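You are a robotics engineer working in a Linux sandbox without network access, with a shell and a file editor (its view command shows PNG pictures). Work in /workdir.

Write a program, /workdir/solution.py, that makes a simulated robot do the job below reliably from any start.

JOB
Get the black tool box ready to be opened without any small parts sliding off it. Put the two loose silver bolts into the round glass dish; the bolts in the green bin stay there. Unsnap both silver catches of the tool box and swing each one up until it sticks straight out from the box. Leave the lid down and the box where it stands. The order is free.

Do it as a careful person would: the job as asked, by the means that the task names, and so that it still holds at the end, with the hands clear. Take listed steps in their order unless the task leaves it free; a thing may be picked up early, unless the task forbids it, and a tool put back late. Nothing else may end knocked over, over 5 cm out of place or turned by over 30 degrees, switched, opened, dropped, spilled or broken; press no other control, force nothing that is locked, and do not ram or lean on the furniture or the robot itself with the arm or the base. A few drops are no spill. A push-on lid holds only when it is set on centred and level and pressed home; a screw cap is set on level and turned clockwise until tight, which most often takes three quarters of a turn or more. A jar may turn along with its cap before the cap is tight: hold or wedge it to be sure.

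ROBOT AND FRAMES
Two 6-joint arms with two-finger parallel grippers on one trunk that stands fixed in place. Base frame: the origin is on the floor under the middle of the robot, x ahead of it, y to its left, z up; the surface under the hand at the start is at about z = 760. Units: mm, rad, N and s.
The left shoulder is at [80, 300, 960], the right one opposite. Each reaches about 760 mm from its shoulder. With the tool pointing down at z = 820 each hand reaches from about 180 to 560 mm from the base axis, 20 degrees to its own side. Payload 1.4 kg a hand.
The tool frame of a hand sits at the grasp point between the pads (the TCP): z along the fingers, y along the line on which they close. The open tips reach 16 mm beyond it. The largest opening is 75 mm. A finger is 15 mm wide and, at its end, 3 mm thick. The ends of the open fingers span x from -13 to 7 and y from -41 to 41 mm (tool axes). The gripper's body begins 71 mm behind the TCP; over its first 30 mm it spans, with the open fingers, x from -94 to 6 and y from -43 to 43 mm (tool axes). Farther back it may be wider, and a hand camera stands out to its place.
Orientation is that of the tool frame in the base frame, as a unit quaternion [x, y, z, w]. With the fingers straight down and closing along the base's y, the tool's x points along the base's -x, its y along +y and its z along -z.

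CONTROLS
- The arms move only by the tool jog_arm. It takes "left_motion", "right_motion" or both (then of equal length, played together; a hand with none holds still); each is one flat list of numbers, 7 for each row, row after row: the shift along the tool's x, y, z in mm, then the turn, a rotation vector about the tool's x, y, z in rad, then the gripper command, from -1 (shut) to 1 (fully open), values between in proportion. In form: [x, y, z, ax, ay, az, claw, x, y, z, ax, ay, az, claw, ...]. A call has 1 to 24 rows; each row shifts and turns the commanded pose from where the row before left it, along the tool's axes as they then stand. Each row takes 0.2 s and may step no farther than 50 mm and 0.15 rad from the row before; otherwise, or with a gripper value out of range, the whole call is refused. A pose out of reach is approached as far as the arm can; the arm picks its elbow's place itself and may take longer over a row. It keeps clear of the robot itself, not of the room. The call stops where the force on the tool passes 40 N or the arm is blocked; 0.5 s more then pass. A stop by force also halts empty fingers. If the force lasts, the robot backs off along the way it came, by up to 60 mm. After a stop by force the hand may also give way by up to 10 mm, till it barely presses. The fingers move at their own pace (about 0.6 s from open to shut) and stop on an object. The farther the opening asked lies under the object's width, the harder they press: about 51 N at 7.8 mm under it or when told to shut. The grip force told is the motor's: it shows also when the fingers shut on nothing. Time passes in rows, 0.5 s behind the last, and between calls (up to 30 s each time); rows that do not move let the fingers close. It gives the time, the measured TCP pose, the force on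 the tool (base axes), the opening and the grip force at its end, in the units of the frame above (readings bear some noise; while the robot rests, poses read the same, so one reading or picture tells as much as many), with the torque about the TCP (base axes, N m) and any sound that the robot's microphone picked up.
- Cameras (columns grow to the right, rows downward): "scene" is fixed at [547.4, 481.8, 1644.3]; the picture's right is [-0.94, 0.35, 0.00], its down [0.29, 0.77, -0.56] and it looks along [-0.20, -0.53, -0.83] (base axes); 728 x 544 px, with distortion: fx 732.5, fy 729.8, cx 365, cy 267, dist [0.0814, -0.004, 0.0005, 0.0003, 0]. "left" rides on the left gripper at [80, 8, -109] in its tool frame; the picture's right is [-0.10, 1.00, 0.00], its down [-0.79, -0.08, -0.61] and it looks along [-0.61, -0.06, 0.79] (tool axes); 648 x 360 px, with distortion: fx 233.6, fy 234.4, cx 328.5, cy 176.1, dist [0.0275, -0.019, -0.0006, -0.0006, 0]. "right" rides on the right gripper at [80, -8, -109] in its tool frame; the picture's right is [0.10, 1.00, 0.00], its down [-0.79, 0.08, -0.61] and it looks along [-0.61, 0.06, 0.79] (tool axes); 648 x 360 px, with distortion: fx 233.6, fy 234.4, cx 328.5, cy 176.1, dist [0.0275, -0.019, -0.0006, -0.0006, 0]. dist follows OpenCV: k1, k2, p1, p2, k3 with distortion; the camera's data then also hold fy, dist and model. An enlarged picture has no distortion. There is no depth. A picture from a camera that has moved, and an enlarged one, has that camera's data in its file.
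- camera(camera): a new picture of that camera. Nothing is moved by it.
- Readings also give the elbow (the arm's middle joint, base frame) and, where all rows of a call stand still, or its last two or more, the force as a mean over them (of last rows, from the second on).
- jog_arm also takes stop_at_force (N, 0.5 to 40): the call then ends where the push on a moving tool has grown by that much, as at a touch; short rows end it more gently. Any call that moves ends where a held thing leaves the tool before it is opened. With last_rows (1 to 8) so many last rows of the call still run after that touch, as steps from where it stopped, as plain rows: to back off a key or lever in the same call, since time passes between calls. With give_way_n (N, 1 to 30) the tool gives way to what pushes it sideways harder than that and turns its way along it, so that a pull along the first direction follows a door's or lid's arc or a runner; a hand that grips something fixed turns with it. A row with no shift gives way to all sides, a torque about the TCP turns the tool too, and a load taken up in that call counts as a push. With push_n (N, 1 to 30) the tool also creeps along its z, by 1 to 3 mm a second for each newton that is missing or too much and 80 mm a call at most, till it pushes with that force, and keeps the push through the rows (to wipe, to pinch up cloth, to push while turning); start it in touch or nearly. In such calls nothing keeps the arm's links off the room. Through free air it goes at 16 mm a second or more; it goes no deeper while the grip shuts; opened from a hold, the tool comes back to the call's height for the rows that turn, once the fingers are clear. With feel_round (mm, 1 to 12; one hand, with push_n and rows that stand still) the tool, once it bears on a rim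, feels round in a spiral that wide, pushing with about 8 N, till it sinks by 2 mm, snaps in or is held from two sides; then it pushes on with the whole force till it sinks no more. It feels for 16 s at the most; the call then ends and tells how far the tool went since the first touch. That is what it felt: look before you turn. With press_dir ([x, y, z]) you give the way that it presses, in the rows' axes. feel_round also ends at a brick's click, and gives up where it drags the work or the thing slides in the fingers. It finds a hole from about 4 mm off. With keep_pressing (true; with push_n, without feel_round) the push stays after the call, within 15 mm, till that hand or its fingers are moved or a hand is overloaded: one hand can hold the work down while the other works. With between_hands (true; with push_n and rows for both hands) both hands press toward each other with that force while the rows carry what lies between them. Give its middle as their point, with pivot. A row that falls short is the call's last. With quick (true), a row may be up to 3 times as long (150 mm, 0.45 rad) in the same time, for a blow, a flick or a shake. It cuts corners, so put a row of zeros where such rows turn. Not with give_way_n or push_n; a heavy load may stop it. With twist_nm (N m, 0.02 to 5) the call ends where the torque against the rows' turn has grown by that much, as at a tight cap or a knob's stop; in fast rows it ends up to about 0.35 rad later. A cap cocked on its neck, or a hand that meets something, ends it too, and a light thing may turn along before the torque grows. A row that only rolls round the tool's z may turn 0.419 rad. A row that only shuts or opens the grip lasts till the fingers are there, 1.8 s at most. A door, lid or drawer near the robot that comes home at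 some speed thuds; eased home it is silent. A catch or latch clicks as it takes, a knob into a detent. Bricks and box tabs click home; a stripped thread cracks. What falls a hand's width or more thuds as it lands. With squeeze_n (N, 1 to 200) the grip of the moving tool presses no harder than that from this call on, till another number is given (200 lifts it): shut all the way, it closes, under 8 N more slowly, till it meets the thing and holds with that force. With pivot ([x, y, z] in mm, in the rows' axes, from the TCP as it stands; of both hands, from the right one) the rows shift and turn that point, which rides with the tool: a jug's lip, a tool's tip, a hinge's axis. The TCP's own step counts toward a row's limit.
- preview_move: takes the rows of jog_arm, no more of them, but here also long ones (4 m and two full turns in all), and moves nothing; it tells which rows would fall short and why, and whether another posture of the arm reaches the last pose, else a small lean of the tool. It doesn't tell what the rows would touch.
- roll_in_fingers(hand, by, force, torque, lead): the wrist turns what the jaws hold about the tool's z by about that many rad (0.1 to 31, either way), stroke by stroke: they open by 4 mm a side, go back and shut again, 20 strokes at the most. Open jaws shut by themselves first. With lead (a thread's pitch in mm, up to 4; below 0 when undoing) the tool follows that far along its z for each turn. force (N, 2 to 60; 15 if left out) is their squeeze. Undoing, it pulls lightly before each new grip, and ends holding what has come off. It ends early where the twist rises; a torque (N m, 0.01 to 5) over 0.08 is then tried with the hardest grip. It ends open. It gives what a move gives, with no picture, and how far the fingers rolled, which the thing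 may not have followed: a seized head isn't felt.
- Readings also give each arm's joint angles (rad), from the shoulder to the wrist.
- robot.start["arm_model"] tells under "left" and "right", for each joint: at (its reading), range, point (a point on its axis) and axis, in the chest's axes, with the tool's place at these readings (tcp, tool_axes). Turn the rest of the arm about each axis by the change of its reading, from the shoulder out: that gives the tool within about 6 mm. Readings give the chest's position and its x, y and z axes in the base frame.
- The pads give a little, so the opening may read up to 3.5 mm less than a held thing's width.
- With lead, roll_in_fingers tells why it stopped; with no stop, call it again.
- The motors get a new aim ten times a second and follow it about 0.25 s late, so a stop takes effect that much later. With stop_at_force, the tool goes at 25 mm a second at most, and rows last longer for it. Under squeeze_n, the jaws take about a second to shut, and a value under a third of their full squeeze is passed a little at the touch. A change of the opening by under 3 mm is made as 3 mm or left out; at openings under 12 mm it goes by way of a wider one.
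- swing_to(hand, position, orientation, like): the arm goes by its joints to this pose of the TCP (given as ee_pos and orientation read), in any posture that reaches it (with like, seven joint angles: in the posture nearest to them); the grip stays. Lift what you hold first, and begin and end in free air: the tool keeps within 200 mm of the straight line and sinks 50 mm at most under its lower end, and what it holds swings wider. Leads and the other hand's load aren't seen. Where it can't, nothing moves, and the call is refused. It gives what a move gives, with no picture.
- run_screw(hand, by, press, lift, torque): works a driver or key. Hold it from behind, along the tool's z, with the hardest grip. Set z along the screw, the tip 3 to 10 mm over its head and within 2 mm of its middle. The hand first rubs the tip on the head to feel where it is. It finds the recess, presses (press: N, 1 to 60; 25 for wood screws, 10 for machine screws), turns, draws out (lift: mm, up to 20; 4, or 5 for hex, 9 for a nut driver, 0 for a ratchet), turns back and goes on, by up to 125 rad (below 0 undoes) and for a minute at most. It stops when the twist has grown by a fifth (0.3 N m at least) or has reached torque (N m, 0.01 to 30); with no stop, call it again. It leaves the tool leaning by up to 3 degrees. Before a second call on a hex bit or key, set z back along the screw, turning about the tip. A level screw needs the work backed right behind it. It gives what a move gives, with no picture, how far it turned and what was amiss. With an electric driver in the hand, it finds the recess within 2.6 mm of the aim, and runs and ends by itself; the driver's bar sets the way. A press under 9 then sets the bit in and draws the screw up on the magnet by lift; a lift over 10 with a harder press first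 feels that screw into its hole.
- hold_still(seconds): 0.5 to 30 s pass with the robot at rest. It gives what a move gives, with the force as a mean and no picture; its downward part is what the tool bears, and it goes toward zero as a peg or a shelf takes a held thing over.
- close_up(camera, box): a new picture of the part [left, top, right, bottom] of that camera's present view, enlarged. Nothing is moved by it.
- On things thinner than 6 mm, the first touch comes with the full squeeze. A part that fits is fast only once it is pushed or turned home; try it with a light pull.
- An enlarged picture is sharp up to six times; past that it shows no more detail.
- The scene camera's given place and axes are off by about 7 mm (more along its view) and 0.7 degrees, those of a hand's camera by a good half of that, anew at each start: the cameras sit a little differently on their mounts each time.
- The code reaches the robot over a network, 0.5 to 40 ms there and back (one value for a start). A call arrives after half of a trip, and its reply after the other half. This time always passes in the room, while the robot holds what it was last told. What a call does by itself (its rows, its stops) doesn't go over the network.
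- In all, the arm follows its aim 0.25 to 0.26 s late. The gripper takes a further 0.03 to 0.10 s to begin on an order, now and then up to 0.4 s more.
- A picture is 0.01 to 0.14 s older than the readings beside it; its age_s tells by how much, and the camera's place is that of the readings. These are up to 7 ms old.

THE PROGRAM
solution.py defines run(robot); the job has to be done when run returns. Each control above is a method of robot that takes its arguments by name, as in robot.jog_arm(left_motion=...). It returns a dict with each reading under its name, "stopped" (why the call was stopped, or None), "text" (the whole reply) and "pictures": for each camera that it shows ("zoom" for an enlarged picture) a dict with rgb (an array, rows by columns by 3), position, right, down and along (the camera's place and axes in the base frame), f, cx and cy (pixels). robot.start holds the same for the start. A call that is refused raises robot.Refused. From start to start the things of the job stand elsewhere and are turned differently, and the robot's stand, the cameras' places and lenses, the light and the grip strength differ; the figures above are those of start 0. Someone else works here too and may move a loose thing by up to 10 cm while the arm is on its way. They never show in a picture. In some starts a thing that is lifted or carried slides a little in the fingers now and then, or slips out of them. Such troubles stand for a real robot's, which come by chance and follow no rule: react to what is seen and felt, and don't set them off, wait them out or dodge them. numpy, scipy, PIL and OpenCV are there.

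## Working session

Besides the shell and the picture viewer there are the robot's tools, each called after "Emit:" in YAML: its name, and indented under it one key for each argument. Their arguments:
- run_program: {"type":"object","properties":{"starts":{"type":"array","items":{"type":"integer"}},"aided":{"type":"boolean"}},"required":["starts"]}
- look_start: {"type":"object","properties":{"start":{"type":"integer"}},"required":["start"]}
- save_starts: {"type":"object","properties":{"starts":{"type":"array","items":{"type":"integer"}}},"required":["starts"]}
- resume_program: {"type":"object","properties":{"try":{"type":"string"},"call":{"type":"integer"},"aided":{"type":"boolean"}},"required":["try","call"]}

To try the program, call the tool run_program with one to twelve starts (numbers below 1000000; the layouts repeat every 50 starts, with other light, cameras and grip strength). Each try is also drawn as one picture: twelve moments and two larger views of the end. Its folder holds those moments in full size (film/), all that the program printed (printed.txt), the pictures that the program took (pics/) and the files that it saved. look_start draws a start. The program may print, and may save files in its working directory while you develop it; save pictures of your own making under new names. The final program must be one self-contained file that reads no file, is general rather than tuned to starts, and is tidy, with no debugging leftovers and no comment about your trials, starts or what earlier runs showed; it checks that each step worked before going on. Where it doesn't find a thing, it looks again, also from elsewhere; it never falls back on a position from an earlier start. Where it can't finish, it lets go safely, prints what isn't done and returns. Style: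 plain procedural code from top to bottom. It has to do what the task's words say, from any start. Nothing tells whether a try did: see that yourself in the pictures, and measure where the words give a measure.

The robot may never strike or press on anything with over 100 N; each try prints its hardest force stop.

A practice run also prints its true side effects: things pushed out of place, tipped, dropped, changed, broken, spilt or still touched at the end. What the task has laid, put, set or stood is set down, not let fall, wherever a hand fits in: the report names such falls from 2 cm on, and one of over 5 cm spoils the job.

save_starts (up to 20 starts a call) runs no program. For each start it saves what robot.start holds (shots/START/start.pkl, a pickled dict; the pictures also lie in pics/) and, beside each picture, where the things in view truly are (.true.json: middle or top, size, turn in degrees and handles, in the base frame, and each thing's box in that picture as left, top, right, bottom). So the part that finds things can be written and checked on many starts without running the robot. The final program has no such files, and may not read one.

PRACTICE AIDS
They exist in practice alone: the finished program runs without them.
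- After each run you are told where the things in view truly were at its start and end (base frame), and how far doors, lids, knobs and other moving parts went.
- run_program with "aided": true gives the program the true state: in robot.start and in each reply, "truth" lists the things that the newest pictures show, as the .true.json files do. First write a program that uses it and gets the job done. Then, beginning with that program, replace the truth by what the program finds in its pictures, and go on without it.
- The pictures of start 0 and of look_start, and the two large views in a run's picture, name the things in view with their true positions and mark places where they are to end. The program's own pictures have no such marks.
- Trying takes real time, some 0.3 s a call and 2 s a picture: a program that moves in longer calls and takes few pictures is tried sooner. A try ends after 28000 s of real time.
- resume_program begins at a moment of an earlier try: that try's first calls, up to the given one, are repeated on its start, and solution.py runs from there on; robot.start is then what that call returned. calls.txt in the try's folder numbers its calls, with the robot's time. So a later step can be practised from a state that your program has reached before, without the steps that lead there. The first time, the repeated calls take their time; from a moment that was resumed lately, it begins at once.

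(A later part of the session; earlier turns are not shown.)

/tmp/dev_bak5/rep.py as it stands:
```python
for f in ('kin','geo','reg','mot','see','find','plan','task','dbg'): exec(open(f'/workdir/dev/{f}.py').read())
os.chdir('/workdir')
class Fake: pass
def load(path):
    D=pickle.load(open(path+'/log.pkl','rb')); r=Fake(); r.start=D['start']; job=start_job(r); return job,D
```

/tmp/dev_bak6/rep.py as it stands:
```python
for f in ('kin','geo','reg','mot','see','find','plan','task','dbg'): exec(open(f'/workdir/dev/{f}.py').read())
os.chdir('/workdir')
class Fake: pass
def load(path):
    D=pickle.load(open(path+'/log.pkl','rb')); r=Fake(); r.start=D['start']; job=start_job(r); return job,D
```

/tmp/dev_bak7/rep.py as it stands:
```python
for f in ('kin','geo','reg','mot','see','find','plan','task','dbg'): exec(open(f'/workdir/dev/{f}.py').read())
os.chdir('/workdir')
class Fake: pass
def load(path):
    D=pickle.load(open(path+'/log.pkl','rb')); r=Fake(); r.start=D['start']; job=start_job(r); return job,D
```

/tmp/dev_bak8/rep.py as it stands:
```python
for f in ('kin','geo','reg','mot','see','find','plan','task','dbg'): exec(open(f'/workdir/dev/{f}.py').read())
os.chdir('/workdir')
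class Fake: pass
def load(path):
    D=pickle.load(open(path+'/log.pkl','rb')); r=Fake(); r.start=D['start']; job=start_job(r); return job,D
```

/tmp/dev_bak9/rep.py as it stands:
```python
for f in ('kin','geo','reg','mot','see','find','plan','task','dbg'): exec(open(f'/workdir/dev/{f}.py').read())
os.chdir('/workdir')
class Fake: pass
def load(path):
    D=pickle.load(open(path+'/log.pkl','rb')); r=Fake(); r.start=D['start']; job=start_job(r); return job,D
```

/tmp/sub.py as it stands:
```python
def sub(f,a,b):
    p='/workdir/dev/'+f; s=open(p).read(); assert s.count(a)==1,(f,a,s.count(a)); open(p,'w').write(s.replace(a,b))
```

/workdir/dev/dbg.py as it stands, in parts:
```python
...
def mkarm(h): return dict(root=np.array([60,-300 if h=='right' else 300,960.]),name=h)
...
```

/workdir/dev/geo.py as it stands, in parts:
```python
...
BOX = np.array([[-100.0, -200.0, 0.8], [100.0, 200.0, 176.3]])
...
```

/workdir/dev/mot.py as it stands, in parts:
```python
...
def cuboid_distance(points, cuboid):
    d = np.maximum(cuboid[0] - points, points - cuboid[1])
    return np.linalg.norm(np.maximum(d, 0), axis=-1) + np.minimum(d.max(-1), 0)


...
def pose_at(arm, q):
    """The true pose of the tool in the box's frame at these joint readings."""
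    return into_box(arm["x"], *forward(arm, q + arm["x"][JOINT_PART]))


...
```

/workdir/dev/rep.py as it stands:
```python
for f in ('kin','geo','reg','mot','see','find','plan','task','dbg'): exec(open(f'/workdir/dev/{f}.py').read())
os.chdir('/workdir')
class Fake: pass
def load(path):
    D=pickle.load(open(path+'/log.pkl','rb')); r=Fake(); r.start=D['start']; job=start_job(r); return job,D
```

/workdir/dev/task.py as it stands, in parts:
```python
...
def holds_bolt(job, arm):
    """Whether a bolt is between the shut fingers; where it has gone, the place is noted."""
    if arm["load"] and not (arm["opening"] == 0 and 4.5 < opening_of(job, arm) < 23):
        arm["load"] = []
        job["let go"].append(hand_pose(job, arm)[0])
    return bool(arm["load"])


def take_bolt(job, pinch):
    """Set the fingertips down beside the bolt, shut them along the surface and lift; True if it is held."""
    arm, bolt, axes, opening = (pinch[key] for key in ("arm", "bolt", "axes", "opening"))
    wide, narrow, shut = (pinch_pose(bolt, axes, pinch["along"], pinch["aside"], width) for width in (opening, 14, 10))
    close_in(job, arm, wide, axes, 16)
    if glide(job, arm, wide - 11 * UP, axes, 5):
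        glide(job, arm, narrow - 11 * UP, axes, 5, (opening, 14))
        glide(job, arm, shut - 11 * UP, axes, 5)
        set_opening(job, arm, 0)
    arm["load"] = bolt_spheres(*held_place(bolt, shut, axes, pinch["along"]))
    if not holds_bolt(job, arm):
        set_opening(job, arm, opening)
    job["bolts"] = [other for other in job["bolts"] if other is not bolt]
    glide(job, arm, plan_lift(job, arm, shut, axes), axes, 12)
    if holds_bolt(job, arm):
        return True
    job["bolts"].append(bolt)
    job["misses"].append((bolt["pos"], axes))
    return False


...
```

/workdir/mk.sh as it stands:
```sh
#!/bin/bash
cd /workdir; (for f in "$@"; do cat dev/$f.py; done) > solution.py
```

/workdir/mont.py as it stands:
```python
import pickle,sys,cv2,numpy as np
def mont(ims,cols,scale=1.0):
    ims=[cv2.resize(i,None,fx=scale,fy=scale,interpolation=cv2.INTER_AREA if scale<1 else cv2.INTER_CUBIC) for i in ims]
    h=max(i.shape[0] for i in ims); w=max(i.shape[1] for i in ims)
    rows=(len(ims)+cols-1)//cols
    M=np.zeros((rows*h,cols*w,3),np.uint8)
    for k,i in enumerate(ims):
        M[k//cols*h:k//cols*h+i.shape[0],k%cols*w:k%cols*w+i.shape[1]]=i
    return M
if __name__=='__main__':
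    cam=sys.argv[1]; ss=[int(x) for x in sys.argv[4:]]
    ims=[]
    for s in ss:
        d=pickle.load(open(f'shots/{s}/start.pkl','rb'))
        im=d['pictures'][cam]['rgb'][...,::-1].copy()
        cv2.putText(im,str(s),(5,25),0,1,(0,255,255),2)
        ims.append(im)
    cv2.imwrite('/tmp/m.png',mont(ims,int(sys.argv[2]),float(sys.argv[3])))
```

```bash
cd /workdir; cat > /tmp/t74.py <<'E'
exec(open('/workdir/dev/rep.py').read())
R=[]
for d in sorted(glob.glob('runs/039_*')+glob.glob('runs/040_*')+glob.glob('runs/042_*')):
    D=pickle.load(open(d+'/log.pkl','rb')); M=D['mov']; arm=mkarm('right')
    for i,m in enumerate(M[:-1]):
        if m['tag'].endswith('lay_in_dish/travel') and 'take_bolt' in M[i-1]['tag']:
            arm['x']=[l['x'] for l in D['log'] if l['cam']=='right' and 'x' in l and l['read']['t']<M[i-1]['t']][-1]
            P=np.vstack([M[i-1]['path'][-1],m['path']]); pos,axes=pose_at(arm,P)
            tip=pos+9*axes[:,:,2]; fine=np.vstack([np.linspace(a,b,8) for a,b in zip(tip[:-1],tip[1:])])
            step=np.linalg.norm(np.diff(pos,axis=0),axis=1); acc=np.linalg.norm(np.diff(pos,2,axis=0),axis=1)
            R.append((cuboid_distance(fine,BOX).min(),step.max(),acc.max(),M[i-1]['op']))
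            if '7030' in d: print(m['ok'],np.array(R[-1]),M[i-1]['f'],m['f']); print(pos[:8].round().tolist())
R=np.array(R); print(len(R)); print(np.percentile(R,[0,10,50,90,100],axis=0))
E
python3 /tmp/t74.py
```

```text
False [49.84 34.84 34.12  8.4 ] [-7.8, -1.9, -3.6] [-11.2, -1.7, -4.7]
[[-73.0, -111.0, 239.0], [-60.0, -136.0, 238.0], [-48.0, -162.0, 236.0], [-38.0, -188.0, 234.0], [-30.0, -215.0, 233.0], [-22.0, -242.0, 232.0], [-17.0, -270.0, 231.0], [-9.0, -282.0, 199.0]]
False [52.99 36.1  37.13  8.4 ] [-7.9, -2.0, -3.7] [-0.7, -0.7, -0.1]
[[9.0, -115.0, 237.0], [17.0, -147.0, 237.0], [23.0, -180.0, 236.0], [26.0, -213.0, 235.0], [26.0, -245.0, 234.0], [24.0, -278.0, 232.0], [22.0, -290.0, 200.0], [16.0, -301.0, 168.0]]
True [21.86 29.81  2.42  8.4 ] [-1.9, -0.2, -2.0] [0.3, -0.2, -2.1]
[[10.0, -225.0, 61.0], [5.0, -253.0, 64.0], [-3.0, -280.0, 67.0], [-12.0, -307.0, 71.0], [-24.0, -334.0, 76.0]]
73
[[21.86 15.14  2.4   8.1 ]
 [37.17 26.29 15.39  8.1 ]
 [45.16 36.1  28.36  8.4 ]
 [54.6  39.12 41.22  8.48]
 [56.8  40.25 53.54  8.6 ]]
```

```bash
cd /workdir; python3 - <<'E'
exec(open('/tmp/sub.py').read())
sub('task.py','''        if not holds_bolt(job, arm):
            return
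        if not spot_dish''','''        if not holds_bolt(job, arm):
            print("A bolt slipped from the fingers and fell on its way to the dish")
            return
        if not spot_dish''')
E
./mk.sh kin geo reg mot see find plan task; python3 -c "import solution"; awk 'length>120{print FNR": "length": "$0}' solution.py; sed -n 1,130p solution.py; grep -n "#" solution.py | sed -n 8,60p | cut -c1-140
```

```text
"""Put the two loose bolts into the glass dish and swing both catches of the tool box straight out.

The arms' readings are some degrees off, so everything is measured against the tool box: each picture is
matched with the box's edges, which tells where the camera, and with it the hand, truly is. Places are in mm
and in the box's frame unless said otherwise.
"""
import cv2
import numpy as np
from scipy.spatial.transform import Rotation

# ---------------------------------------------------------------- the arms
HANDS = ("right", "left")
JOINTS = [0, 1, 3, 4, 5, 6]              # the readings hold a dummy third joint

# Links of an arm in mm, with the arm pointing straight up.
SHOULDER = np.array([20.0, 0.0, 0.0])
UPPER_ARM = np.array([0.0, 0.0, 264.0])
FOREARM = np.array([-60.0, 0.0, 245.0])
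WRIST = np.array([0.0, 0.0, 74.0])
HAND = np.array([44.0, 0.0, 166.3])
ARM_RADIUS = 70.0


def turn(axis, angle):
    """Rotation matrices about x, y or z (0, 1, 2) for an angle or an array of angles."""
    angle = np.asarray(angle, float)
    i, j = (axis + 1) % 3, (axis + 2) % 3
    m = np.zeros(angle.shape + (3, 3))
    m[..., axis, axis] = 1
    m[..., i, i] = m[..., j, j] = np.cos(angle)
    m[..., j, i] = np.sin(angle)
    m[..., i, j] = -np.sin(angle)
    return m


def from_rotvec(v):
    return Rotation.from_rotvec(v).as_matrix()


def to_rotvec(m):
    return Rotation.from_matrix(m).as_rotvec()


def unit(v):
    return v / np.maximum(np.linalg.norm(v, axis=-1, keepdims=True), 1e-9)


def facing(heading, tilt, roll=0.0):
    """Tool axes from degrees: fingers tilted from straight down toward a heading, then rolled."""
    return turn(2, np.radians(heading)) @ turn(1, np.radians(180.0 - tilt)) @ turn(2, np.radians(roll))


def forward(arm, q):
    """TCP and tool axes in the base frame for joint angles (last axis)."""
    pitch = np.cumsum(q[..., 1:4], axis=-1)
    swing, wrist = turn(2, q[..., 0]), turn(1, pitch[..., 2])
    reach = SHOULDER + turn(1, pitch[..., 0]) @ UPPER_ARM + turn(1, pitch[..., 1]) @ FOREARM + wrist @ WRIST
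    axes = swing @ wrist @ turn(0, q[..., 4] - np.pi / 2) @ turn(2, q[..., 5])
    return arm["root"] + (swing @ reach[..., None])[..., 0] + axes @ HAND, axes


def inverse(arm, pos, axes):
    """Joint angles with the elbow up, and how many mm the arm could stretch farther."""
    centre = pos - axes @ HAND - arm["root"]
    swing = np.arctan2(centre[..., 1], centre[..., 0])
    m = turn(2, -swing) @ axes
    pitch = np.arctan2(m[..., 0, 2], m[..., 2, 2])
    pitch = np.where(pitch < -np.pi / 2, pitch + 2 * np.pi, pitch)
    out = np.hypot(centre[..., 0], centre[..., 1]) - SHOULDER[0] - WRIST[2] * np.sin(pitch)
    up = centre[..., 2] - WRIST[2] * np.cos(pitch)
    a, b, span = np.linalg.norm(UPPER_ARM), np.linalg.norm(FOREARM), np.hypot(out, up)
    bend = np.arccos(np.clip((span ** 2 - a * a - b * b) / (2 * a * b), -1, 1))
    shoulder = np.arctan2(out, up) - np.arctan2(b * np.sin(bend), a + b * np.cos(bend))
    elbow = bend - np.arctan2(FOREARM[0], FOREARM[2])
    yaw = np.pi / 2 - np.arcsin(np.clip(m[..., 1, 2], -1, 1))
    roll = np.arctan2(m[..., 1, 0], m[..., 1, 1])
    return np.stack([swing, shoulder, elbow, pitch - shoulder - elbow, yaw, roll], axis=-1), a + b - span


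def best_choice(cost_of, low, high, count):
    """The numbers between low and high with the least cost, by ever narrower random trials."""
    rng = np.random.default_rng(2)
    low, high = np.array(low, float), np.array(high, float)
    trials = rng.uniform(low, high, (count, len(low)))
    for spread, keep in ((0.06, 50), (0.03, 25), (0.015, 10), (0.007, 1)):
        costs = cost_of(trials)
        best = trials[np.argsort(costs)[:keep]]
        trials = np.repeat(best, count // 20 // keep + 4, 0)
        trials = np.vstack([best, np.clip(trials + rng.normal(0, spread, trials.shape) * (high - low), low, high)])
    return best[0], costs.min()


# ---------------------------------------------------------------- the shapes of things
# The tool box in its own frame: origin on the table under its middle, x to its back, y to its left.
BOX = np.array([[-100.0, -200.0, 0.8], [100.0, 200.0, 176.3]])
LID_Z = BOX[1, 2]
HANDLE = np.array([[[-11.0, -69.0, 205.0], [11.0, 69.0, 214.0]],
                   [[-8.0, -68.0, LID_Z], [8.0, -55.0, 205.0]], [[-8.0, 55.0, LID_Z], [8.0, 68.0, 205.0]]])
HANDLE_BLOCK = np.array([[-11.0, -69.0, LID_Z], [11.0, 69.0, 214.0]])
HANDLE_POSTS = HANDLE[1:]
CATCH_Y = {"right": -112.0, "left": 112.0}
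CATCH_HINGE = np.array([-102.5, 0.0, 138.0])
CATCH_PLATE = np.array([[-10.7, -15.3, -59.7], [-10.7, 15.3, -59.7], [-10.7, 15.3, 2.0], [-10.7, -15.3, 2.0]])
BOLT_LENGTH, SHANK_RADIUS, HEAD_RADIUS, BOLT_AXIS_Z = 58.0, 5.0, 10.0, 7.0
DISH_RADIUS, DISH_HEIGHT, DISH_FLOOR = 44.3, 24.0, 4.0
UP = np.array([0.0, 0.0, 1.0])

# Outline of the finger on the +y side as its camera sees it: x, distance from the pad's face, z.
FINGER_OUTLINE = np.array([[7.5, 21.8, -50.0], [7.5, 6.5, -13.1], [7.5, 1.7, 14.0], [7.5, 0.0, 14.0],
                           [-9.8, 0.0, 14.0], [-39.2, 0.0, -30.0]])

# The box is sought on the table ahead of the robot: middle and spread of its x, y, z and yaw in the base frame.
BOX_SEARCH_MIDDLE, BOX_SEARCH_SPREAD = (620.0, 0.0, 760.0, 0.0), (80.0, 130.0, 2.0, 0.15)

# Where the other things are sought, in the box's frame: areas as (x0, y0, x1, y1), and spots to look at.
LID_AREA, TABLE_AREA = (-115, -215, 115, 215), (-260, -620, 170, -225)
LID_SPOTS = [(x, y, LID_Z) for x, y in ((0, -130), (-50, 0), (55, 0), (0, 130))]
TABLE_SPOTS = [(x, y, 0) for y in (-290, -430, -570) for x in (-110, 20)] + [(-150, y, 0) for y in (-140, 10, 160)]

# How far from its shoulder a hand may rest; a lamp stands on the left.
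REST_REACH = {"right": 520.0, "left": 260.0}
RELEASE_OPENING = 19.0

# A finger fits under the handle's bar and over a bolt at about this tilt, with the other finger above the bar.
UNDER_BAR_TILT, UNDER_BAR_OPENING = 81.5, 36.0


# ---------------------------------------------------------------- cameras
# Each camera has a running estimate of 16 numbers: the box (x, y, z, yaw), the errors of
# the arm's six joint readings, and the shift and turn of the camera on its mount.
115:# Where the other things are sought, in the box's frame: areas as (x0, y0, x1, y1), and spots to look at.
120:# How far from its shoulder a hand may rest; a lamp stands on the left.
124:# A finger fits under the handle's bar and over a bolt at about this tilt, with the other finger above the bar.
128:# ---------------------------------------------------------------- cameras
129:# Each camera has a running estimate of 16 numbers: the box (x, y, z, yaw), the errors of
130:# the arm's six joint readings, and the shift and turn of the camera on its mount.
309:    # The square root that lifts the dark tones also shifts an edge toward its dark side.
336:# ---------------------------------------------------------------- room for the hand
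415:# ---------------------------------------------------------------- moving
541:# ---------------------------------------------------------------- looking
628:# ---------------------------------------------------------------- finding bolts and the dish
852:# ---------------------------------------------------------------- choosing poses
890:    # A hand that is rolled onto its side looks down steeply with the edge of its camera's wide field.
948:    # With a sloping pinch, the lower finger goes a little past the bolt's place to be sure to get under it.
970:    # Less is risked with a bolt that would fall off the lid if it were squeezed out.
1042:        # A first, quick look at whether the back of the lower finger gets past the handle.
1166:# ---------------------------------------------------------------- looking around
1194:        # As long as the box has not been found, the hand stays higher than the box is.
1210:    # A part of the outline will do if it lies where the dish was last seen.
1282:# ---------------------------------------------------------------- the bolts
1308:    # A bolt that was doubted here before and then found here again is only hard to see from this side.
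1325:        # The wrist bends down a little, which keeps the fingertip pressing where the gripper's body meets the lid.
1408:        # A tilted hand stays a little short of the dish, so that its camera shows all of it.
1456:# ---------------------------------------------------------------- the catches
1502:        # The arm trails its command, so it is sent a degree farther than straight out.
1524:# ---------------------------------------------------------------- the job
```

```bash
cd /workdir; cp -r dev /tmp/dev_bak10; cp solution.py /tmp/solution_final1.py; grep -nE "truth|pickle|open\(|note\(|import " solution.py; sed -n '/^# -* the job/,$p' solution.py
```

```text
7:import cv2
8:import numpy as np
9:from scipy.spatial.transform import Rotation
# ---------------------------------------------------------------- the job
def clear_hand(job, arm):
    """Lay down what a hand may still hold and take it away."""
    if holds_bolt(job, arm):
        lay_on_lid(job, arm)
    if not go_home(job, arm):
        print("Not done: the %s hand could not be drawn back" % arm["name"])


def run(robot):
    job = start_job(robot)
    for step, name in ((move_bolts, "right"), (open_catch, "right"), (open_catch, "left")):
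        try:
            step(job, job[name])
        except (Stuck, robot.Refused) as trouble:
            print("Not done:", trouble)
        clear_hand(job, job[name])
```

Emit:
run_program:
  starts: [7039,9030]

```text
start 7039: the program ran to its end; ended at 228 s after 168 calls; force stops 0; side effects: none; picture: runs/043_start7039/film.png
truly, at the start (base frame, mm): bolt middle [650.0, -102.0, 945.0], turned 99.0 degrees; glass dish middle [498.0, -293.0, 772.0], turned 73.0 degrees; bolt middle [507.0, -28.0, 945.0], turned -31.0 degrees; right tool box catch middle [469.0, -62.0, 870.0], turned to -0.0 degrees (shut 0.0, open 100.0); left tool box catch middle [469.0, 162.0, 870.0], turned to -0.0 degrees (shut 0.0, open 100.0); debug probe middle [678.0, -304.0, 764.0], turned -90.0 degrees; cream debug wire middle [736.0, -219.0, 782.0]; green debug wire middle [740.0, -222.0, 785.0]; blue debug wire middle [739.0, -220.0, 780.0]; tool box lid middle [579.0, 50.0, 925.0], turned to -0.0 degrees (shut 0.0, open 105.0); purple debug wire middle [742.0, -222.0, 778.0]; tool box middle [575.0, 50.0, 820.0], turned -90.0 degrees; orange jumper wire middle [759.0, -149.0, 849.0]; red power plug middle [780.0, -395.0, 764.0], turned -90.0 degrees; pink jumper wire middle [779.0, -123.0, 859.0]; long white jumper wire middle [777.0, -118.0, 864.0]
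truly, at the end (base frame, mm): bolt middle [513.0, -291.0, 773.0], turned -61.0 degrees; glass dish middle [498.0, -293.0, 772.0], turned 73.0 degrees; bolt middle [491.0, -307.0, 773.0], turned -57.0 degrees; right tool box catch middle [449.0, -62.0, 906.0], turned to 90.2 degrees (shut 0.0, open 100.0); left tool box catch middle [449.0, 162.0, 906.0], turned to 90.7 degrees (shut 0.0, open 100.0); tool box lid middle [579.0, 50.0, 925.0], turned to -0.0 degrees (shut 0.0, open 105.0); lamp shade middle [714.0, 332.0, 1209.0], turned to 0.0 degrees (shut 0.0, open 40.0); tool box middle [576.0, 50.0, 820.0], turned -90.0 degrees
truly, parts that move: right tool box catch turns from 0 (shut) to 100 (open) degrees: -0 at the start, -0 to 90.6 on the way, 90.2 at the end; left tool box catch turns from 0 (shut) to 100 (open) degrees: -0 at the start, -0 to 90.7 on the way, 90.7 at the end; tool box lid turns from 0 (shut) to 105 (open) degrees: -0 at the start, -0 to -0 on the way, -0 at the end; lamp shade turns from 0 (shut) to 40 (open) degrees: 0 at the start, 0 to 0 on the way, 0 at the end; tweezer leg turns from 0 (shut) to 4 (open) degrees: 0 at the start, 0 to 0 on the way, 0 at the end

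start 9030: the program ran to its end; ended at 216 s after 164 calls; force stops 0; side effects: none; picture: runs/043_start9030/film.png
truly, at the start (base frame, mm): bolt middle [654.0, -104.0, 945.0], turned -133.0 degrees; glass dish middle [632.0, -346.0, 772.0], turned 49.0 degrees; bolt middle [574.0, -98.0, 945.0], turned 62.0 degrees; right tool box catch middle [519.0, -112.0, 870.0], turned to -0.0 degrees (shut 0.0, open 100.0); left tool box catch middle [519.0, 112.0, 870.0], turned to -0.0 degrees (shut 0.0, open 100.0); debug probe middle [728.0, -354.0, 764.0], turned -90.0 degrees; tool box lid middle [629.0, 0.0, 925.0], turned to -0.0 degrees (shut 0.0, open 105.0); tool box middle [625.0, 0.0, 820.0], turned -90.0 degrees; cream debug wire middle [786.0, -269.0, 782.0]; green debug wire middle [790.0, -272.0, 785.0]; blue debug wire middle [789.0, -270.0, 780.0]; purple debug wire middle [792.0, -272.0, 778.0]; orange jumper wire middle [809.0, -199.0, 849.0]
truly, at the end (base frame, mm): bolt middle [623.0, -357.0, 773.0], turned 152.0 degrees; glass dish middle [632.0, -346.0, 772.0], turned 49.0 degrees; bolt middle [642.0, -340.0, 773.0], turned -32.0 degrees; right tool box catch middle [498.0, -112.0, 906.0], turned to 90.0 degrees (shut 0.0, open 100.0); left tool box catch middle [498.0, 112.0, 907.0], turned to 91.8 degrees (shut 0.0, open 100.0)
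truly, parts that move: right tool box catch turns from 0 (shut) to 100 (open) degrees: -0 at the start, -0 to 90.3 on the way, 90 at the end; left tool box catch turns from 0 (shut) to 100 (open) degrees: -0 at the start, -0 to 91.8 on the way, 91.8 at the end; tool box lid turns from 0 (shut) to 105 (open) degrees: -0 at the start, -0 to -0 on the way, -0 at the end; lamp shade turns from 0 (shut) to 40 (open) degrees: 0 at the start, 0 to 0 on the way, 0 at the end; tweezer leg turns from 0 (shut) to 4 (open) degrees: 0 at the start, 0 to 0 on the way, 0 at the end
```

```bash
cd /workdir && cmp solution.py /tmp/solution_final1.py && wc solution.py && python3 -c "import ast;ast.parse(open('solution.py').read())" && ls runs | tail -5
```

```text
 1540 10363 76441 solution.py
042_start7036
042_start7037
042_start7038
043_start7039
043_start9030
```

Emit:
run_program:
  starts: [40,41,42,43,44,45,46,47,48,49]

```text
start 40: the program ran to its end; ended at 214 s after 159 calls; force stops 0; side effects: none; picture: runs/044_start40/film.png
truly, at the start (base frame, mm): bolt middle [662.0, -119.0, 945.0], turned 122.0 degrees; glass dish middle [544.0, -362.0, 772.0], turned 25.0 degrees; bolt middle [568.0, -104.0, 945.0], turned 62.0 degrees; right tool box catch middle [519.0, -62.0, 870.0], turned to -0.0 degrees (shut 0.0, open 100.0); left tool box catch middle [519.0, 162.0, 870.0], turned to -0.0 degrees (shut 0.0, open 100.0); tool box lid middle [629.0, 50.0, 925.0], turned to -0.0 degrees (shut 0.0, open 105.0); debug probe middle [728.0, -304.0, 764.0], turned -90.0 degrees; tool box middle [625.0, 50.0, 820.0], turned -90.0 degrees; orange jumper wire middle [809.0, -149.0, 849.0]
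truly, at the end (base frame, mm): bolt middle [532.0, -353.0, 773.0], turned -126.0 degrees; glass dish middle [544.0, -362.0, 772.0], turned 25.0 degrees; bolt middle [554.0, -361.0, 773.0], turned 62.0 degrees; right tool box catch middle [498.0, -63.0, 906.0], turned to 91.4 degrees (shut 0.0, open 100.0); left tool box catch middle [496.0, 161.0, 907.0], turned to 92.0 degrees (shut 0.0, open 100.0); tool box lid middle [627.0, 50.0, 925.0], turned to -0.0 degrees (shut 0.0, open 105.0)
truly, parts that move: right tool box catch turns from 0 (shut) to 100 (open) degrees: -0 at the start, -0 to 91.8 on the way, 91.4 at the end; left tool box catch turns from 0 (shut) to 100 (open) degrees: -0 at the start, -0 to 92 on the way, 92 at the end; tool box lid turns from 0 (shut) to 105 (open) degrees: -0 at the start, -0 to -0 on the way, -0 at the end; lamp shade turns from 0 (shut) to 40 (open) degrees: 0 at the start, 0 to 0 on the way, 0 at the end; tweezer leg turns from 0 (shut) to 4 (open) degrees: 0 at the start, 0 to 0 on the way, 0 at the end

start 41: the program ran to its end; ended at 228 s after 159 calls; force stops 0; side effects: none; picture: runs/044_start41/film.png
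truly, at the start (base frame, mm): bolt middle [643.0, 11.0, 945.0], turned 36.0 degrees; glass dish middle [573.0, -354.0, 772.0], turned -5.0 degrees; bolt middle [651.0, -62.0, 945.0], turned -1.0 degrees; right tool box catch middle [569.0, -62.0, 870.0], turned to -0.0 degrees (shut 0.0, open 100.0); left tool box catch middle [569.0, 162.0, 870.0], turned to -0.0 degrees (shut 0.0, open 100.0); tool box lid middle [679.0, 50.0, 925.0], turned to -0.0 degrees (shut 0.0, open 105.0); tool box middle [675.0, 50.0, 820.0], turned -90.0 degrees; debug probe middle [778.0, -304.0, 764.0], turned -90.0 degrees
truly, at the end (base frame, mm): bolt middle [578.0, -370.0, 773.0], turned -7.0 degrees; glass dish middle [574.0, -355.0, 772.0], turned -5.0 degrees; bolt middle [584.0, -351.0, 773.0], turned -12.0 degrees; right tool box catch middle [549.0, -62.0, 906.0], turned to 89.9 degrees (shut 0.0, open 100.0); left tool box catch middle [548.0, 162.0, 907.0], turned to 92.0 degrees (shut 0.0, open 100.0)
truly, parts that move: right tool box catch turns from 0 (shut) to 100 (open) degrees: -0 at the start, -0 to 90.6 on the way, 89.9 at the end; left tool box catch turns from 0 (shut) to 100 (open) degrees: -0 at the start, -0 to 92 on the way, 92 at the end; tool box lid turns from 0 (shut) to 105 (open) degrees: -0 at the start, -0 to -0 on the way, -0 at the end; lamp shade turns from 0 (shut) to 40 (open) degrees: 0 at the start, 0 to 0 on the way, 0 at the end; tweezer leg turns from 0 (shut) to 4 (open) degrees: 0 at the start, 0 to 0 on the way, 0 at the end

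start 42: the program ran to its end; ended at 326 s after 226 calls; force stops 0; side effects: none; picture: runs/044_start42/film.png
truly, at the start (base frame, mm): bolt middle [720.0, 33.0, 945.0], turned -31.0 degrees; glass dish middle [599.0, -268.0, 772.0], turned -18.0 degrees; bolt middle [647.0, 106.0, 945.0], turned 12.0 degrees; right tool box catch middle [569.0, -12.0, 870.0], turned to -0.0 degrees (shut 0.0, open 100.0); left tool box catch middle [569.0, 212.0, 870.0], turned to -0.0 degrees (shut 0.0, open 100.0); tool box lid middle [679.0, 100.0, 925.0], turned to -0.0 degrees (shut 0.0, open 105.0); tool box middle [675.0, 100.0, 820.0], turned -90.0 degrees; debug probe middle [778.0, -254.0, 764.0], turned -90.0 degrees
truly, at the end (base frame, mm): bolt middle [602.0, -261.0, 771.0], turned -40.0 degrees; glass dish middle [599.0, -268.0, 772.0], turned -18.0 degrees; bolt middle [598.0, -283.0, 771.0], turned -34.0 degrees; right tool box catch middle [548.0, -13.0, 906.0], turned to 90.5 degrees (shut 0.0, open 100.0); left tool box catch middle [547.0, 211.0, 906.0], turned to 91.4 degrees (shut 0.0, open 100.0)
truly, parts that move: right tool box catch turns from 0 (shut) to 100 (open) degrees: -0 at the start, -0 to 90.8 on the way, 90.5 at the end; left tool box catch turns from 0 (shut) to 100 (open) degrees: -0 at the start, -0 to 91.4 on the way, 91.4 at the end; tool box lid turns from 0 (shut) to 105 (open) degrees: -0 at the start, -0 to -0 on the way, -0 at the end; lamp shade turns from 0 (shut) to 40 (open) degrees: 0 at the start, 0 to 0 on the way, 0 at the end; tweezer leg turns from 0 (shut) to 4 (open) degrees: 0 at the start, 0 to 0 on the way, 0 at the end

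start 43: the program ran to its end; ended at 276 s after 198 calls; force stops 0; side effects: none; picture: runs/044_start43/film.png
truly, at the start (base frame, mm): bolt middle [553.0, 87.0, 945.0], turned 105.0 degrees; glass dish middle [459.0, -326.0, 772.0], turned 140.0 degrees; bolt middle [505.0, -56.0, 945.0], turned 16.0 degrees; right tool box catch middle [469.0, -12.0, 870.0], turned to -0.0 degrees (shut 0.0, open 100.0); left tool box catch middle [469.0, 212.0, 870.0], turned to -0.0 degrees (shut 0.0, open 100.0); debug probe middle [678.0, -254.0, 764.0], turned -90.0 degrees; tool box lid middle [579.0, 100.0, 925.0], turned to -0.0 degrees (shut 0.0, open 105.0); tool box middle [575.0, 100.0, 820.0], turned -90.0 degrees; cream debug wire middle [736.0, -169.0, 782.0]; green debug wire middle [740.0, -172.0, 785.0]; blue debug wire middle [739.0, -170.0, 780.0]; purple debug wire middle [742.0, -172.0, 778.0]; red power plug middle [780.0, -345.0, 764.0], turned -90.0 degrees; flux brush middle [669.0, -560.0, 766.0], turned -90.0 degrees; orange jumper wire middle [759.0, -99.0, 849.0]; pink jumper wire middle [779.0, -73.0, 859.0]
truly, at the end (base frame, mm): bolt middle [470.0, -323.0, 771.0], turned -54.0 degrees; glass dish middle [459.0, -326.0, 772.0], turned 140.0 degrees; bolt middle [454.0, -337.0, 773.0], turned -46.0 degrees; right tool box catch middle [448.0, -12.0, 905.0], turned to 89.3 degrees (shut 0.0, open 100.0); left tool box catch middle [448.0, 212.0, 906.0], turned to 91.4 degrees (shut 0.0, open 100.0); tool box lid middle [578.0, 100.0, 925.0], turned to -0.0 degrees (shut 0.0, open 105.0); tool box middle [575.0, 100.0, 820.0], turned -90.0 degrees
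truly, parts that move: right tool box catch turns from 0 (shut) to 100 (open) degrees: -0 at the start, -0 to 89.6 on the way, 89.3 at the end; left tool box catch turns from 0 (shut) to 100 (open) degrees: -0 at the start, -0 to 91.4 on the way, 91.4 at the end; tool box lid turns from 0 (shut) to 105 (open) degrees: -0 at the start, -0 to -0 on the way, -0 at the end; lamp shade turns from 0 (shut) to 40 (open) degrees: 0 at the start, 0 to 0 on the way, 0 at the end; tweezer leg turns from 0 (shut) to 4 (open) degrees: 0 at the start, 0 to 0 on the way, 0 at the end
A bolt slipped from the fingers and fell on its way to the dish

start 44: the program ran to its end; ended at 216 s after 156 calls; force stops 0; side effects: none; picture: runs/044_start44/film.png
truly, at the start (base frame, mm): bolt middle [718.0, -54.0, 945.0], turned -146.0 degrees; glass dish middle [718.0, -308.0, 772.0], turned -176.0 degrees; bolt middle [628.0, -19.0, 945.0], turned 159.0 degrees; right tool box catch middle [569.0, -62.0, 870.0], turned to -0.0 degrees (shut 0.0, open 100.0); left tool box catch middle [569.0, 162.0, 870.0], turned to -0.0 degrees (shut 0.0, open 100.0); tool box lid middle [679.0, 50.0, 925.0], turned to -0.0 degrees (shut 0.0, open 105.0); tool box middle [675.0, 50.0, 820.0], turned -90.0 degrees; debug probe middle [778.0, -304.0, 764.0], turned -90.0 degrees
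truly, at the end (base frame, mm): bolt middle [716.0, -295.0, 773.0], turned -172.0 degrees; glass dish middle [718.0, -308.0, 772.0], turned -177.0 degrees; bolt middle [716.0, -315.0, 771.0], turned 180.0 degrees; right tool box catch middle [549.0, -62.0, 906.0], turned to 91.4 degrees (shut 0.0, open 100.0); left tool box catch middle [548.0, 162.0, 906.0], turned to 91.3 degrees (shut 0.0, open 100.0)
truly, parts that move: right tool box catch turns from 0 (shut) to 100 (open) degrees: -0 at the start, -0 to 91.7 on the way, 91.4 at the end; left tool box catch turns from 0 (shut) to 100 (open) degrees: -0 at the start, -0 to 91.3 on the way, 91.3 at the end; tool box lid turns from 0 (shut) to 105 (open) degrees: -0 at the start, -0 to -0 on the way, -0 at the end; lamp shade turns from 0 (shut) to 40 (open) degrees: 0 at the start, 0 to 0 on the way, 0 at the end; tweezer leg turns from 0 (shut) to 4 (open) degrees: 0 at the start, 0 to 0 on the way, 0 at the end

start 45: the program ran to its end; ended at 216 s after 162 calls; force stops 0; side effects: none; picture: runs/044_start45/film.png
truly, at the start (base frame, mm): bolt middle [655.0, -114.0, 945.0], turned 94.0 degrees; glass dish middle [579.0, -370.0, 772.0], turned 90.0 degrees; bolt middle [583.0, -54.0, 945.0], turned -43.0 degrees; right tool box catch middle [519.0, -62.0, 870.0], turned to -0.0 degrees (shut 0.0, open 100.0); left tool box catch middle [519.0, 162.0, 870.0], turned to -0.0 degrees (shut 0.0, open 100.0); tool box lid middle [629.0, 50.0, 925.0], turned to -0.0 degrees (shut 0.0, open 105.0); tool box middle [625.0, 50.0, 820.0], turned -90.0 degrees; debug probe middle [728.0, -304.0, 764.0], turned -90.0 degrees; cream debug wire middle [786.0, -219.0, 782.0];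 orange jumper wire middle [809.0, -149.0, 849.0]
truly, at the end (base frame, mm): bolt middle [589.0, -364.0, 771.0], turned -31.0 degrees; glass dish middle [579.0, -370.0, 772.0], turned 90.0 degrees; bolt middle [581.0, -382.0, 773.0], turned -23.0 degrees; right tool box catch middle [497.0, -62.0, 906.0], turned to 90.5 degrees (shut 0.0, open 100.0); left tool box catch middle [497.0, 162.0, 907.0], turned to 91.8 degrees (shut 0.0, open 100.0); tool box lid middle [627.0, 50.0, 925.0], turned to -0.0 degrees (shut 0.0, open 105.0)
truly, parts that move: right tool box catch turns from 0 (shut) to 100 (open) degrees: -0 at the start, -0 to 91.1 on the way, 90.5 at the end; left tool box catch turns from 0 (shut) to 100 (open) degrees: -0 at the start, -0 to 91.8 on the way, 91.8 at the end; tool box lid turns from 0 (shut) to 105 (open) degrees: -0 at the start, -0 to -0 on the way, -0 at the end; lamp shade turns from 0 (shut) to 40 (open) degrees: 0 at the start, 0 to 0 on the way, 0 at the end; tweezer leg turns from 0 (shut) to 4 (open) degrees: 0 at the start, 0 to 0 on the way, 0 at the end

start 46: the program ran to its end; ended at 234 s after 164 calls; force stops 0; side effects: none; picture: runs/044_start46/film.png
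truly, at the start (base frame, mm): bolt middle [686.0, 66.0, 945.0], turned -143.0 degrees; glass dish middle [595.0, -265.0, 772.0], turned 115.0 degrees; bolt middle [611.0, -37.0, 945.0], turned 81.0 degrees; right tool box catch middle [519.0, -12.0, 870.0], turned to -0.0 degrees (shut 0.0, open 100.0); left tool box catch middle [519.0, 212.0, 870.0], turned to -0.0 degrees (shut 0.0, open 100.0); tool box lid middle [629.0, 100.0, 925.0], turned to -0.0 degrees (shut 0.0, open 105.0); tool box middle [625.0, 100.0, 820.0], turned -90.0 degrees; debug probe middle [728.0, -254.0, 764.0], turned -90.0 degrees; cream debug wire middle [786.0, -169.0, 782.0]; green debug wire middle [790.0, -172.0, 785.0]; blue debug wire middle [789.0, -170.0, 780.0]; purple debug wire middle [792.0, -172.0, 778.0]; flux brush middle [719.0, -560.0, 766.0], turned -90.0 degrees; USB dock middle [818.0, 185.0, 775.0], turned -90.0 degrees
truly, at the end (base frame, mm): bolt middle [604.0, -257.0, 773.0], turned 127.0 degrees; glass dish middle [595.0, -265.0, 772.0], turned 115.0 degrees; bolt middle [589.0, -276.0, 773.0], turned -50.0 degrees; right tool box catch middle [499.0, -12.0, 905.0], turned to 88.5 degrees (shut 0.0, open 100.0); left tool box catch middle [499.0, 212.0, 907.0], turned to 91.6 degrees (shut 0.0, open 100.0); tool box lid middle [629.0, 100.0, 925.0], turned to -0.0 degrees (shut 0.0, open 105.0); tool box middle [626.0, 100.0, 820.0], turned -90.0 degrees
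truly, parts that move: right tool box catch turns from 0 (shut) to 100 (open) degrees: -0 at the start, -0 to 88.8 on the way, 88.5 at the end; left tool box catch turns from 0 (shut) to 100 (open) degrees: -0 at the start, -0 to 91.6 on the way, 91.6 at the end; tool box lid turns from 0 (shut) to 105 (open) degrees: -0 at the start, -0 to -0 on the way, -0 at the end; lamp shade turns from 0 (shut) to 40 (open) degrees: 0 at the start, 0 to 0 on the way, 0 at the end; tweezer leg turns from 0 (shut) to 4 (open) degrees: 0 at the start, 0 to 0 on the way, 0 at the end

start 47: the program ran to its end; ended at 260 s after 191 calls; force stops 0; side effects: none; picture: runs/044_start47/film.png
truly, at the start (base frame, mm): bolt middle [659.0, 20.0, 945.0], turned 98.0 degrees; glass dish middle [654.0, -332.0, 772.0], turned -163.0 degrees; bolt middle [682.0, -100.0, 945.0], turned 50.0 degrees; right tool box catch middle [519.0, -62.0, 870.0], turned to -0.0 degrees (shut 0.0, open 100.0); left tool box catch middle [519.0, 162.0, 870.0], turned to -0.0 degrees (shut 0.0, open 100.0); tool box lid middle [629.0, 50.0, 925.0], turned to -0.0 degrees (shut 0.0, open 105.0); tool box middle [625.0, 50.0, 820.0], turned -90.0 degrees; debug probe middle [728.0, -304.0, 764.0], turned -90.0 degrees; cream debug wire middle [786.0, -219.0, 782.0]; green debug wire middle [790.0, -222.0, 785.0]; blue debug wire middle [789.0, -220.0, 780.0]; purple debug wire middle [792.0, -222.0, 778.0]; orange jumper wire middle [809.0, -149.0, 849.0]
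truly, at the end (base frame, mm): bolt middle [660.0, -342.0, 773.0], turned 13.0 degrees; glass dish middle [654.0, -332.0, 772.0], turned -162.0 degrees; bolt middle [654.0, -322.0, 773.0], turned 8.0 degrees; right tool box catch middle [499.0, -62.0, 906.0], turned to 90.7 degrees (shut 0.0, open 100.0); left tool box catch middle [499.0, 162.0, 906.0], turned to 91.4 degrees (shut 0.0, open 100.0); tool box lid middle [629.0, 50.0, 925.0], turned to -0.0 degrees (shut 0.0, open 105.0)
truly, parts that move: right tool box catch turns from 0 (shut) to 100 (open) degrees: -0 at the start, -0 to 91 on the way, 90.7 at the end; left tool box catch turns from 0 (shut) to 100 (open) degrees: -0 at the start, -0 to 91.4 on the way, 91.4 at the end; tool box lid turns from 0 (shut) to 105 (open) degrees: -0 at the start, -0 to -0 on the way, -0 at the end; lamp shade turns from 0 (shut) to 40 (open) degrees: 0 at the start, 0 to 0 on the way, 0 at the end; tweezer leg turns from 0 (shut) to 4 (open) degrees: 0 at the start, 0 to 0 on the way, 0 at the end

start 48: the program ran to its end; ended at 260 s after 182 calls; force stops 0; side effects: none; picture: runs/044_start48/film.png
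truly, at the start (base frame, mm): bolt middle [653.0, 57.0, 945.0], turned 155.0 degrees; glass dish middle [455.0, -260.0, 772.0], turned 83.0 degrees; bolt middle [541.0, 11.0, 945.0], turned -105.0 degrees; right tool box catch middle [469.0, -12.0, 870.0], turned to -0.0 degrees (shut 0.0, open 100.0); left tool box catch middle [469.0, 212.0, 870.0], turned to -0.0 degrees (shut 0.0, open 100.0); debug probe middle [678.0, -254.0, 764.0], turned -90.0 degrees; tool box lid middle [579.0, 100.0, 925.0], turned to -0.0 degrees (shut 0.0, open 105.0); tool box middle [575.0, 100.0, 820.0], turned -90.0 degrees; cream debug wire middle [736.0, -169.0, 782.0]; green debug wire middle [740.0, -172.0, 785.0]; blue debug wire middle [739.0, -170.0, 780.0]; purple debug wire middle [742.0, -172.0, 778.0]; red power plug middle [780.0, -345.0, 764.0], turned -90.0 degrees; flux brush middle [669.0, -560.0, 766.0], turned -90.0 degrees; orange jumper wire middle [759.0, -99.0, 849.0]; pink jumper wire middle [779.0, -73.0, 859.0]
truly, at the end (base frame, mm): bolt middle [451.0, -271.0, 773.0], turned 144.0 degrees; glass dish middle [455.0, -260.0, 772.0], turned 83.0 degrees; bolt middle [461.0, -249.0, 773.0], turned 150.0 degrees; right tool box catch middle [448.0, -13.0, 905.0], turned to 88.9 degrees (shut 0.0, open 100.0); left tool box catch middle [448.0, 211.0, 907.0], turned to 92.2 degrees (shut 0.0, open 100.0); tool box lid middle [578.0, 100.0, 925.0], turned to -0.0 degrees (shut 0.0, open 105.0); tool box middle [575.0, 100.0, 820.0], turned -90.0 degrees
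truly, parts that move: right tool box catch turns from 0 (shut) to 100 (open) degrees: -0 at the start, -0 to 89.2 on the way, 88.9 at the end; left tool box catch turns from 0 (shut) to 100 (open) degrees: -0 at the start, -0 to 92.2 on the way, 92.2 at the end; tool box lid turns from 0 (shut) to 105 (open) degrees: -0 at the start, -0 to -0 on the way, -0 at the end; lamp shade turns from 0 (shut) to 40 (open) degrees: 0 at the start, 0 to 0 on the way, 0 at the end

start 49: the program ran to its end; ended at 229 s after 163 calls; force stops 0; side effects: none; picture: runs/044_start49/film.png
truly, at the start (base frame, mm): bolt middle [698.0, -119.0, 945.0], turned -78.0 degrees; glass dish middle [525.0, -377.0, 772.0], turned 168.0 degrees; bolt middle [588.0, -8.0, 945.0], turned 157.0 degrees; right tool box catch middle [519.0, -112.0, 870.0], turned to -0.0 degrees (shut 0.0, open 100.0); left tool box catch middle [519.0, 112.0, 870.0], turned to -0.0 degrees (shut 0.0, open 100.0); debug probe middle [728.0, -354.0, 764.0], turned -90.0 degrees; tool box lid middle [629.0, 0.0, 925.0], turned to -0.0 degrees (shut 0.0, open 105.0); tool box middle [625.0, 0.0, 820.0], turned -90.0 degrees; cream debug wire middle [786.0, -269.0, 782.0]; green debug wire middle [790.0, -272.0, 785.0]; blue debug wire middle [789.0, -270.0, 780.0]; purple debug wire middle [792.0, -272.0, 778.0]; orange jumper wire middle [809.0, -199.0, 849.0]
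truly, at the end (base frame, mm): bolt middle [521.0, -389.0, 773.0], turned -34.0 degrees; glass dish middle [525.0, -377.0, 772.0], turned 168.0 degrees; bolt middle [535.0, -367.0, 773.0], turned 149.0 degrees; right tool box catch middle [499.0, -112.0, 906.0], turned to 90.4 degrees (shut 0.0, open 100.0); left tool box catch middle [499.0, 112.0, 906.0], turned to 89.6 degrees (shut 0.0, open 100.0)
truly, parts that move: right tool box catch turns from 0 (shut) to 100 (open) degrees: -0 at the start, -0 to 90.7 on the way, 90.4 at the end; left tool box catch turns from 0 (shut) to 100 (open) degrees: -0 at the start, -0 to 89.6 on the way, 89.6 at the end; tool box lid turns from 0 (shut) to 105 (open) degrees: -0 at the start, -0 to -0 on the way, -0 at the end; lamp shade turns from 0 (shut) to 40 (open) degrees: 0 at the start, 0 to 0 on the way, 0 at the end; tweezer leg turns from 0 (shut) to 4 (open) degrees: 0 at the start, 0 to 0 on the way, 0 at the end
```

```bash
cd /workdir && for d in runs/044_*; do echo "== $d"; cat $d/printed.txt; done; ls runs/044_start43 runs/044_start43/pics; cat runs/044_start43/calls.txt | cut -c1-160 | head -130
```

```text
== runs/044_start40
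== runs/044_start41
== runs/044_start42
== runs/044_start43
A bolt slipped from the fingers and fell on its way to the dish
== runs/044_start44
== runs/044_start45
== runs/044_start46
== runs/044_start47
== runs/044_start48
== runs/044_start49
runs/044_start43:
calls.txt
film
film.png
pics
printed.txt
solution.py

runs/044_start43/pics:
000_left.json
000_left.png
000_right.json
000_right.png
000_scene.json
000_scene.png
003_right.json
003_right.png
007_right.json
007_right.png
010_right.json
010_right.png
015_right.json
015_right.png
018_scene.json
018_scene.png
019_zoom.json
019_zoom.png
023_right.json
023_right.png
036_right.json
036_right.png
046_right.json
046_right.png
047_zoom.json
047_zoom.png
051_scene.json
051_scene.png
052_zoom.json
052_zoom.png
056_right.json
056_right.png
069_scene.json
069_scene.png
070_zoom.json
070_zoom.png
074_right.json
074_right.png
087_right.json
087_right.png
088_zoom.json
088_zoom.png
092_right.json
092_right.png
093_zoom.json
093_zoom.png
096_right.json
096_right.png
097_zoom.json
097_zoom.png
101_right.json
101_right.png
102_zoom.json
102_zoom.png
106_scene.json
106_scene.png
107_zoom.json
107_zoom.png
111_right.json
111_right.png
124_right.json
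124_right.png
136_right.json
136_right.png
137_zoom.json
137_zoom.png
143_right.json
143_right.png
146_right.json
146_right.png
167_right.json
167_right.png
171_right.json
171_right.png
183_right.json
183_right.png
188_left.json
188_left.png
191_left.json
191_left.png
194_left.json
194_left.png
198_left.json
198_left.png
201_left.json
201_left.png
214_left.json
214_left.png
217_left.json
217_left.png
228_left.json
228_left.png
1 3.7 s jog_arm
2 4.7 s hold_still
3 4.8 s camera
4 7.5 s jog_arm
5 8.5 s hold_still
6 8.6 s camera
7 10.9 s jog_arm
8 12.0 s hold_still
9 12.0 s camera
10 14.3 s jog_arm
11 17.4 s jog_arm
12 18.4 s hold_still
13 18.4 s camera
14 20.2 s jog_arm
15 20.2 s camera
16 20.7 s close_up
17 28.7 s jog_arm
18 29.7 s hold_still
19 29.8 s camera
20 31.8 s jog_arm
21 32.7 s jog_arm
22 34.5 s jog_arm
23 36.2 s jog_arm
24 37.0 s jog_arm
25 37.7 s jog_arm
26 39.5 s jog_arm
27 44.2 s jog_arm
28 45.2 s hold_still
29 45.2 s camera
30 46.3 s jog_arm
31 47.0 s jog_arm
32 48.0 s jog_arm
33 49.7 s jog_arm
34 50.5 s jog_arm
35 52.2 s jog_arm
36 54.3 s jog_arm
37 55.3 s hold_still
38 55.4 s camera
39 55.8 s close_up
40 58.6 s jog_arm
41 59.6 s jog_arm
42 59.7 s camera
43 60.1 s close_up
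44 67.3 s jog_arm
45 68.3 s hold_still
46 68.4 s camera
47 70.5 s jog_arm
48 71.2 s jog_arm
49 72.0 s jog_arm
50 73.8 s jog_arm
51 74.9 s jog_arm
52 75.7 s jog_arm
53 76.6 s jog_arm
54 78.5 s jog_arm
55 82.3 s jog_arm
56 83.4 s jog_arm
57 83.4 s camera
58 83.9 s close_up
59 90.9 s jog_arm
60 91.9 s hold_still
61 92.0 s camera
62 93.6 s jog_arm
63 94.4 s jog_arm
64 96.1 s jog_arm
65 97.8 s jog_arm
66 98.6 s jog_arm
67 99.5 s jog_arm
68 101.1 s jog_arm
69 107.0 s jog_arm
70 109.7 s jog_arm
71 110.8 s hold_still
72 110.8 s camera
73 111.4 s close_up
74 114.0 s jog_arm
75 115.0 s hold_still
76 115.0 s camera
77 115.7 s close_up
78 118.9 s jog_arm
79 119.9 s hold_still
80 119.9 s camera
81 120.5 s close_up
82 123.0 s jog_arm
83 124.0 s hold_still
84 124.1 s camera
85 124.7 s close_up
86 127.5 s jog_arm
87 128.6 s jog_arm
88 128.7 s camera
89 129.2 s close_up
90 135.8 s jog_arm
91 136.8 s hold_still
92 136.9 s camera
93 138.6 s jog_arm
94 139.4 s jog_arm
95 140.1 s jog_arm
96 141.9 s jog_arm
97 143.4 s jog_arm
98 144.2 s jog_arm
99 145.1 s jog_arm
100 146.7 s jog_arm
101 153.1 s jog_arm
102 154.1 s hold_still
103 154.2 s camera
104 155.6 s jog_arm
105 156.4 s jog_arm
106 157.3 s jog_arm
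107 158.1 s jog_arm
108 158.8 s jog_arm
109 160.6 s jog_arm
110 161.5 s jog_arm
111 163.1 s jog_arm
112 165.5 s jog_arm
113 166.6 s hold_still
114 166.6 s camera
115 167.3 s close_up
116 170.8 s jog_arm
117 171.9 s jog_arm
118 174.8 s jog_arm
119 175.8 s hold_still
120 175.8 s camera
121 178.3 s jog_arm
122 179.3 s hold_still
123 179.3 s camera
124 180.9 s jog_arm
125 181.6 s jog_arm
126 182.4 s jog_arm
127 183.1 s jog_arm
128 183.9 s jog_arm
129 184.6 s jog_arm
130 186.0 s jog_arm
```

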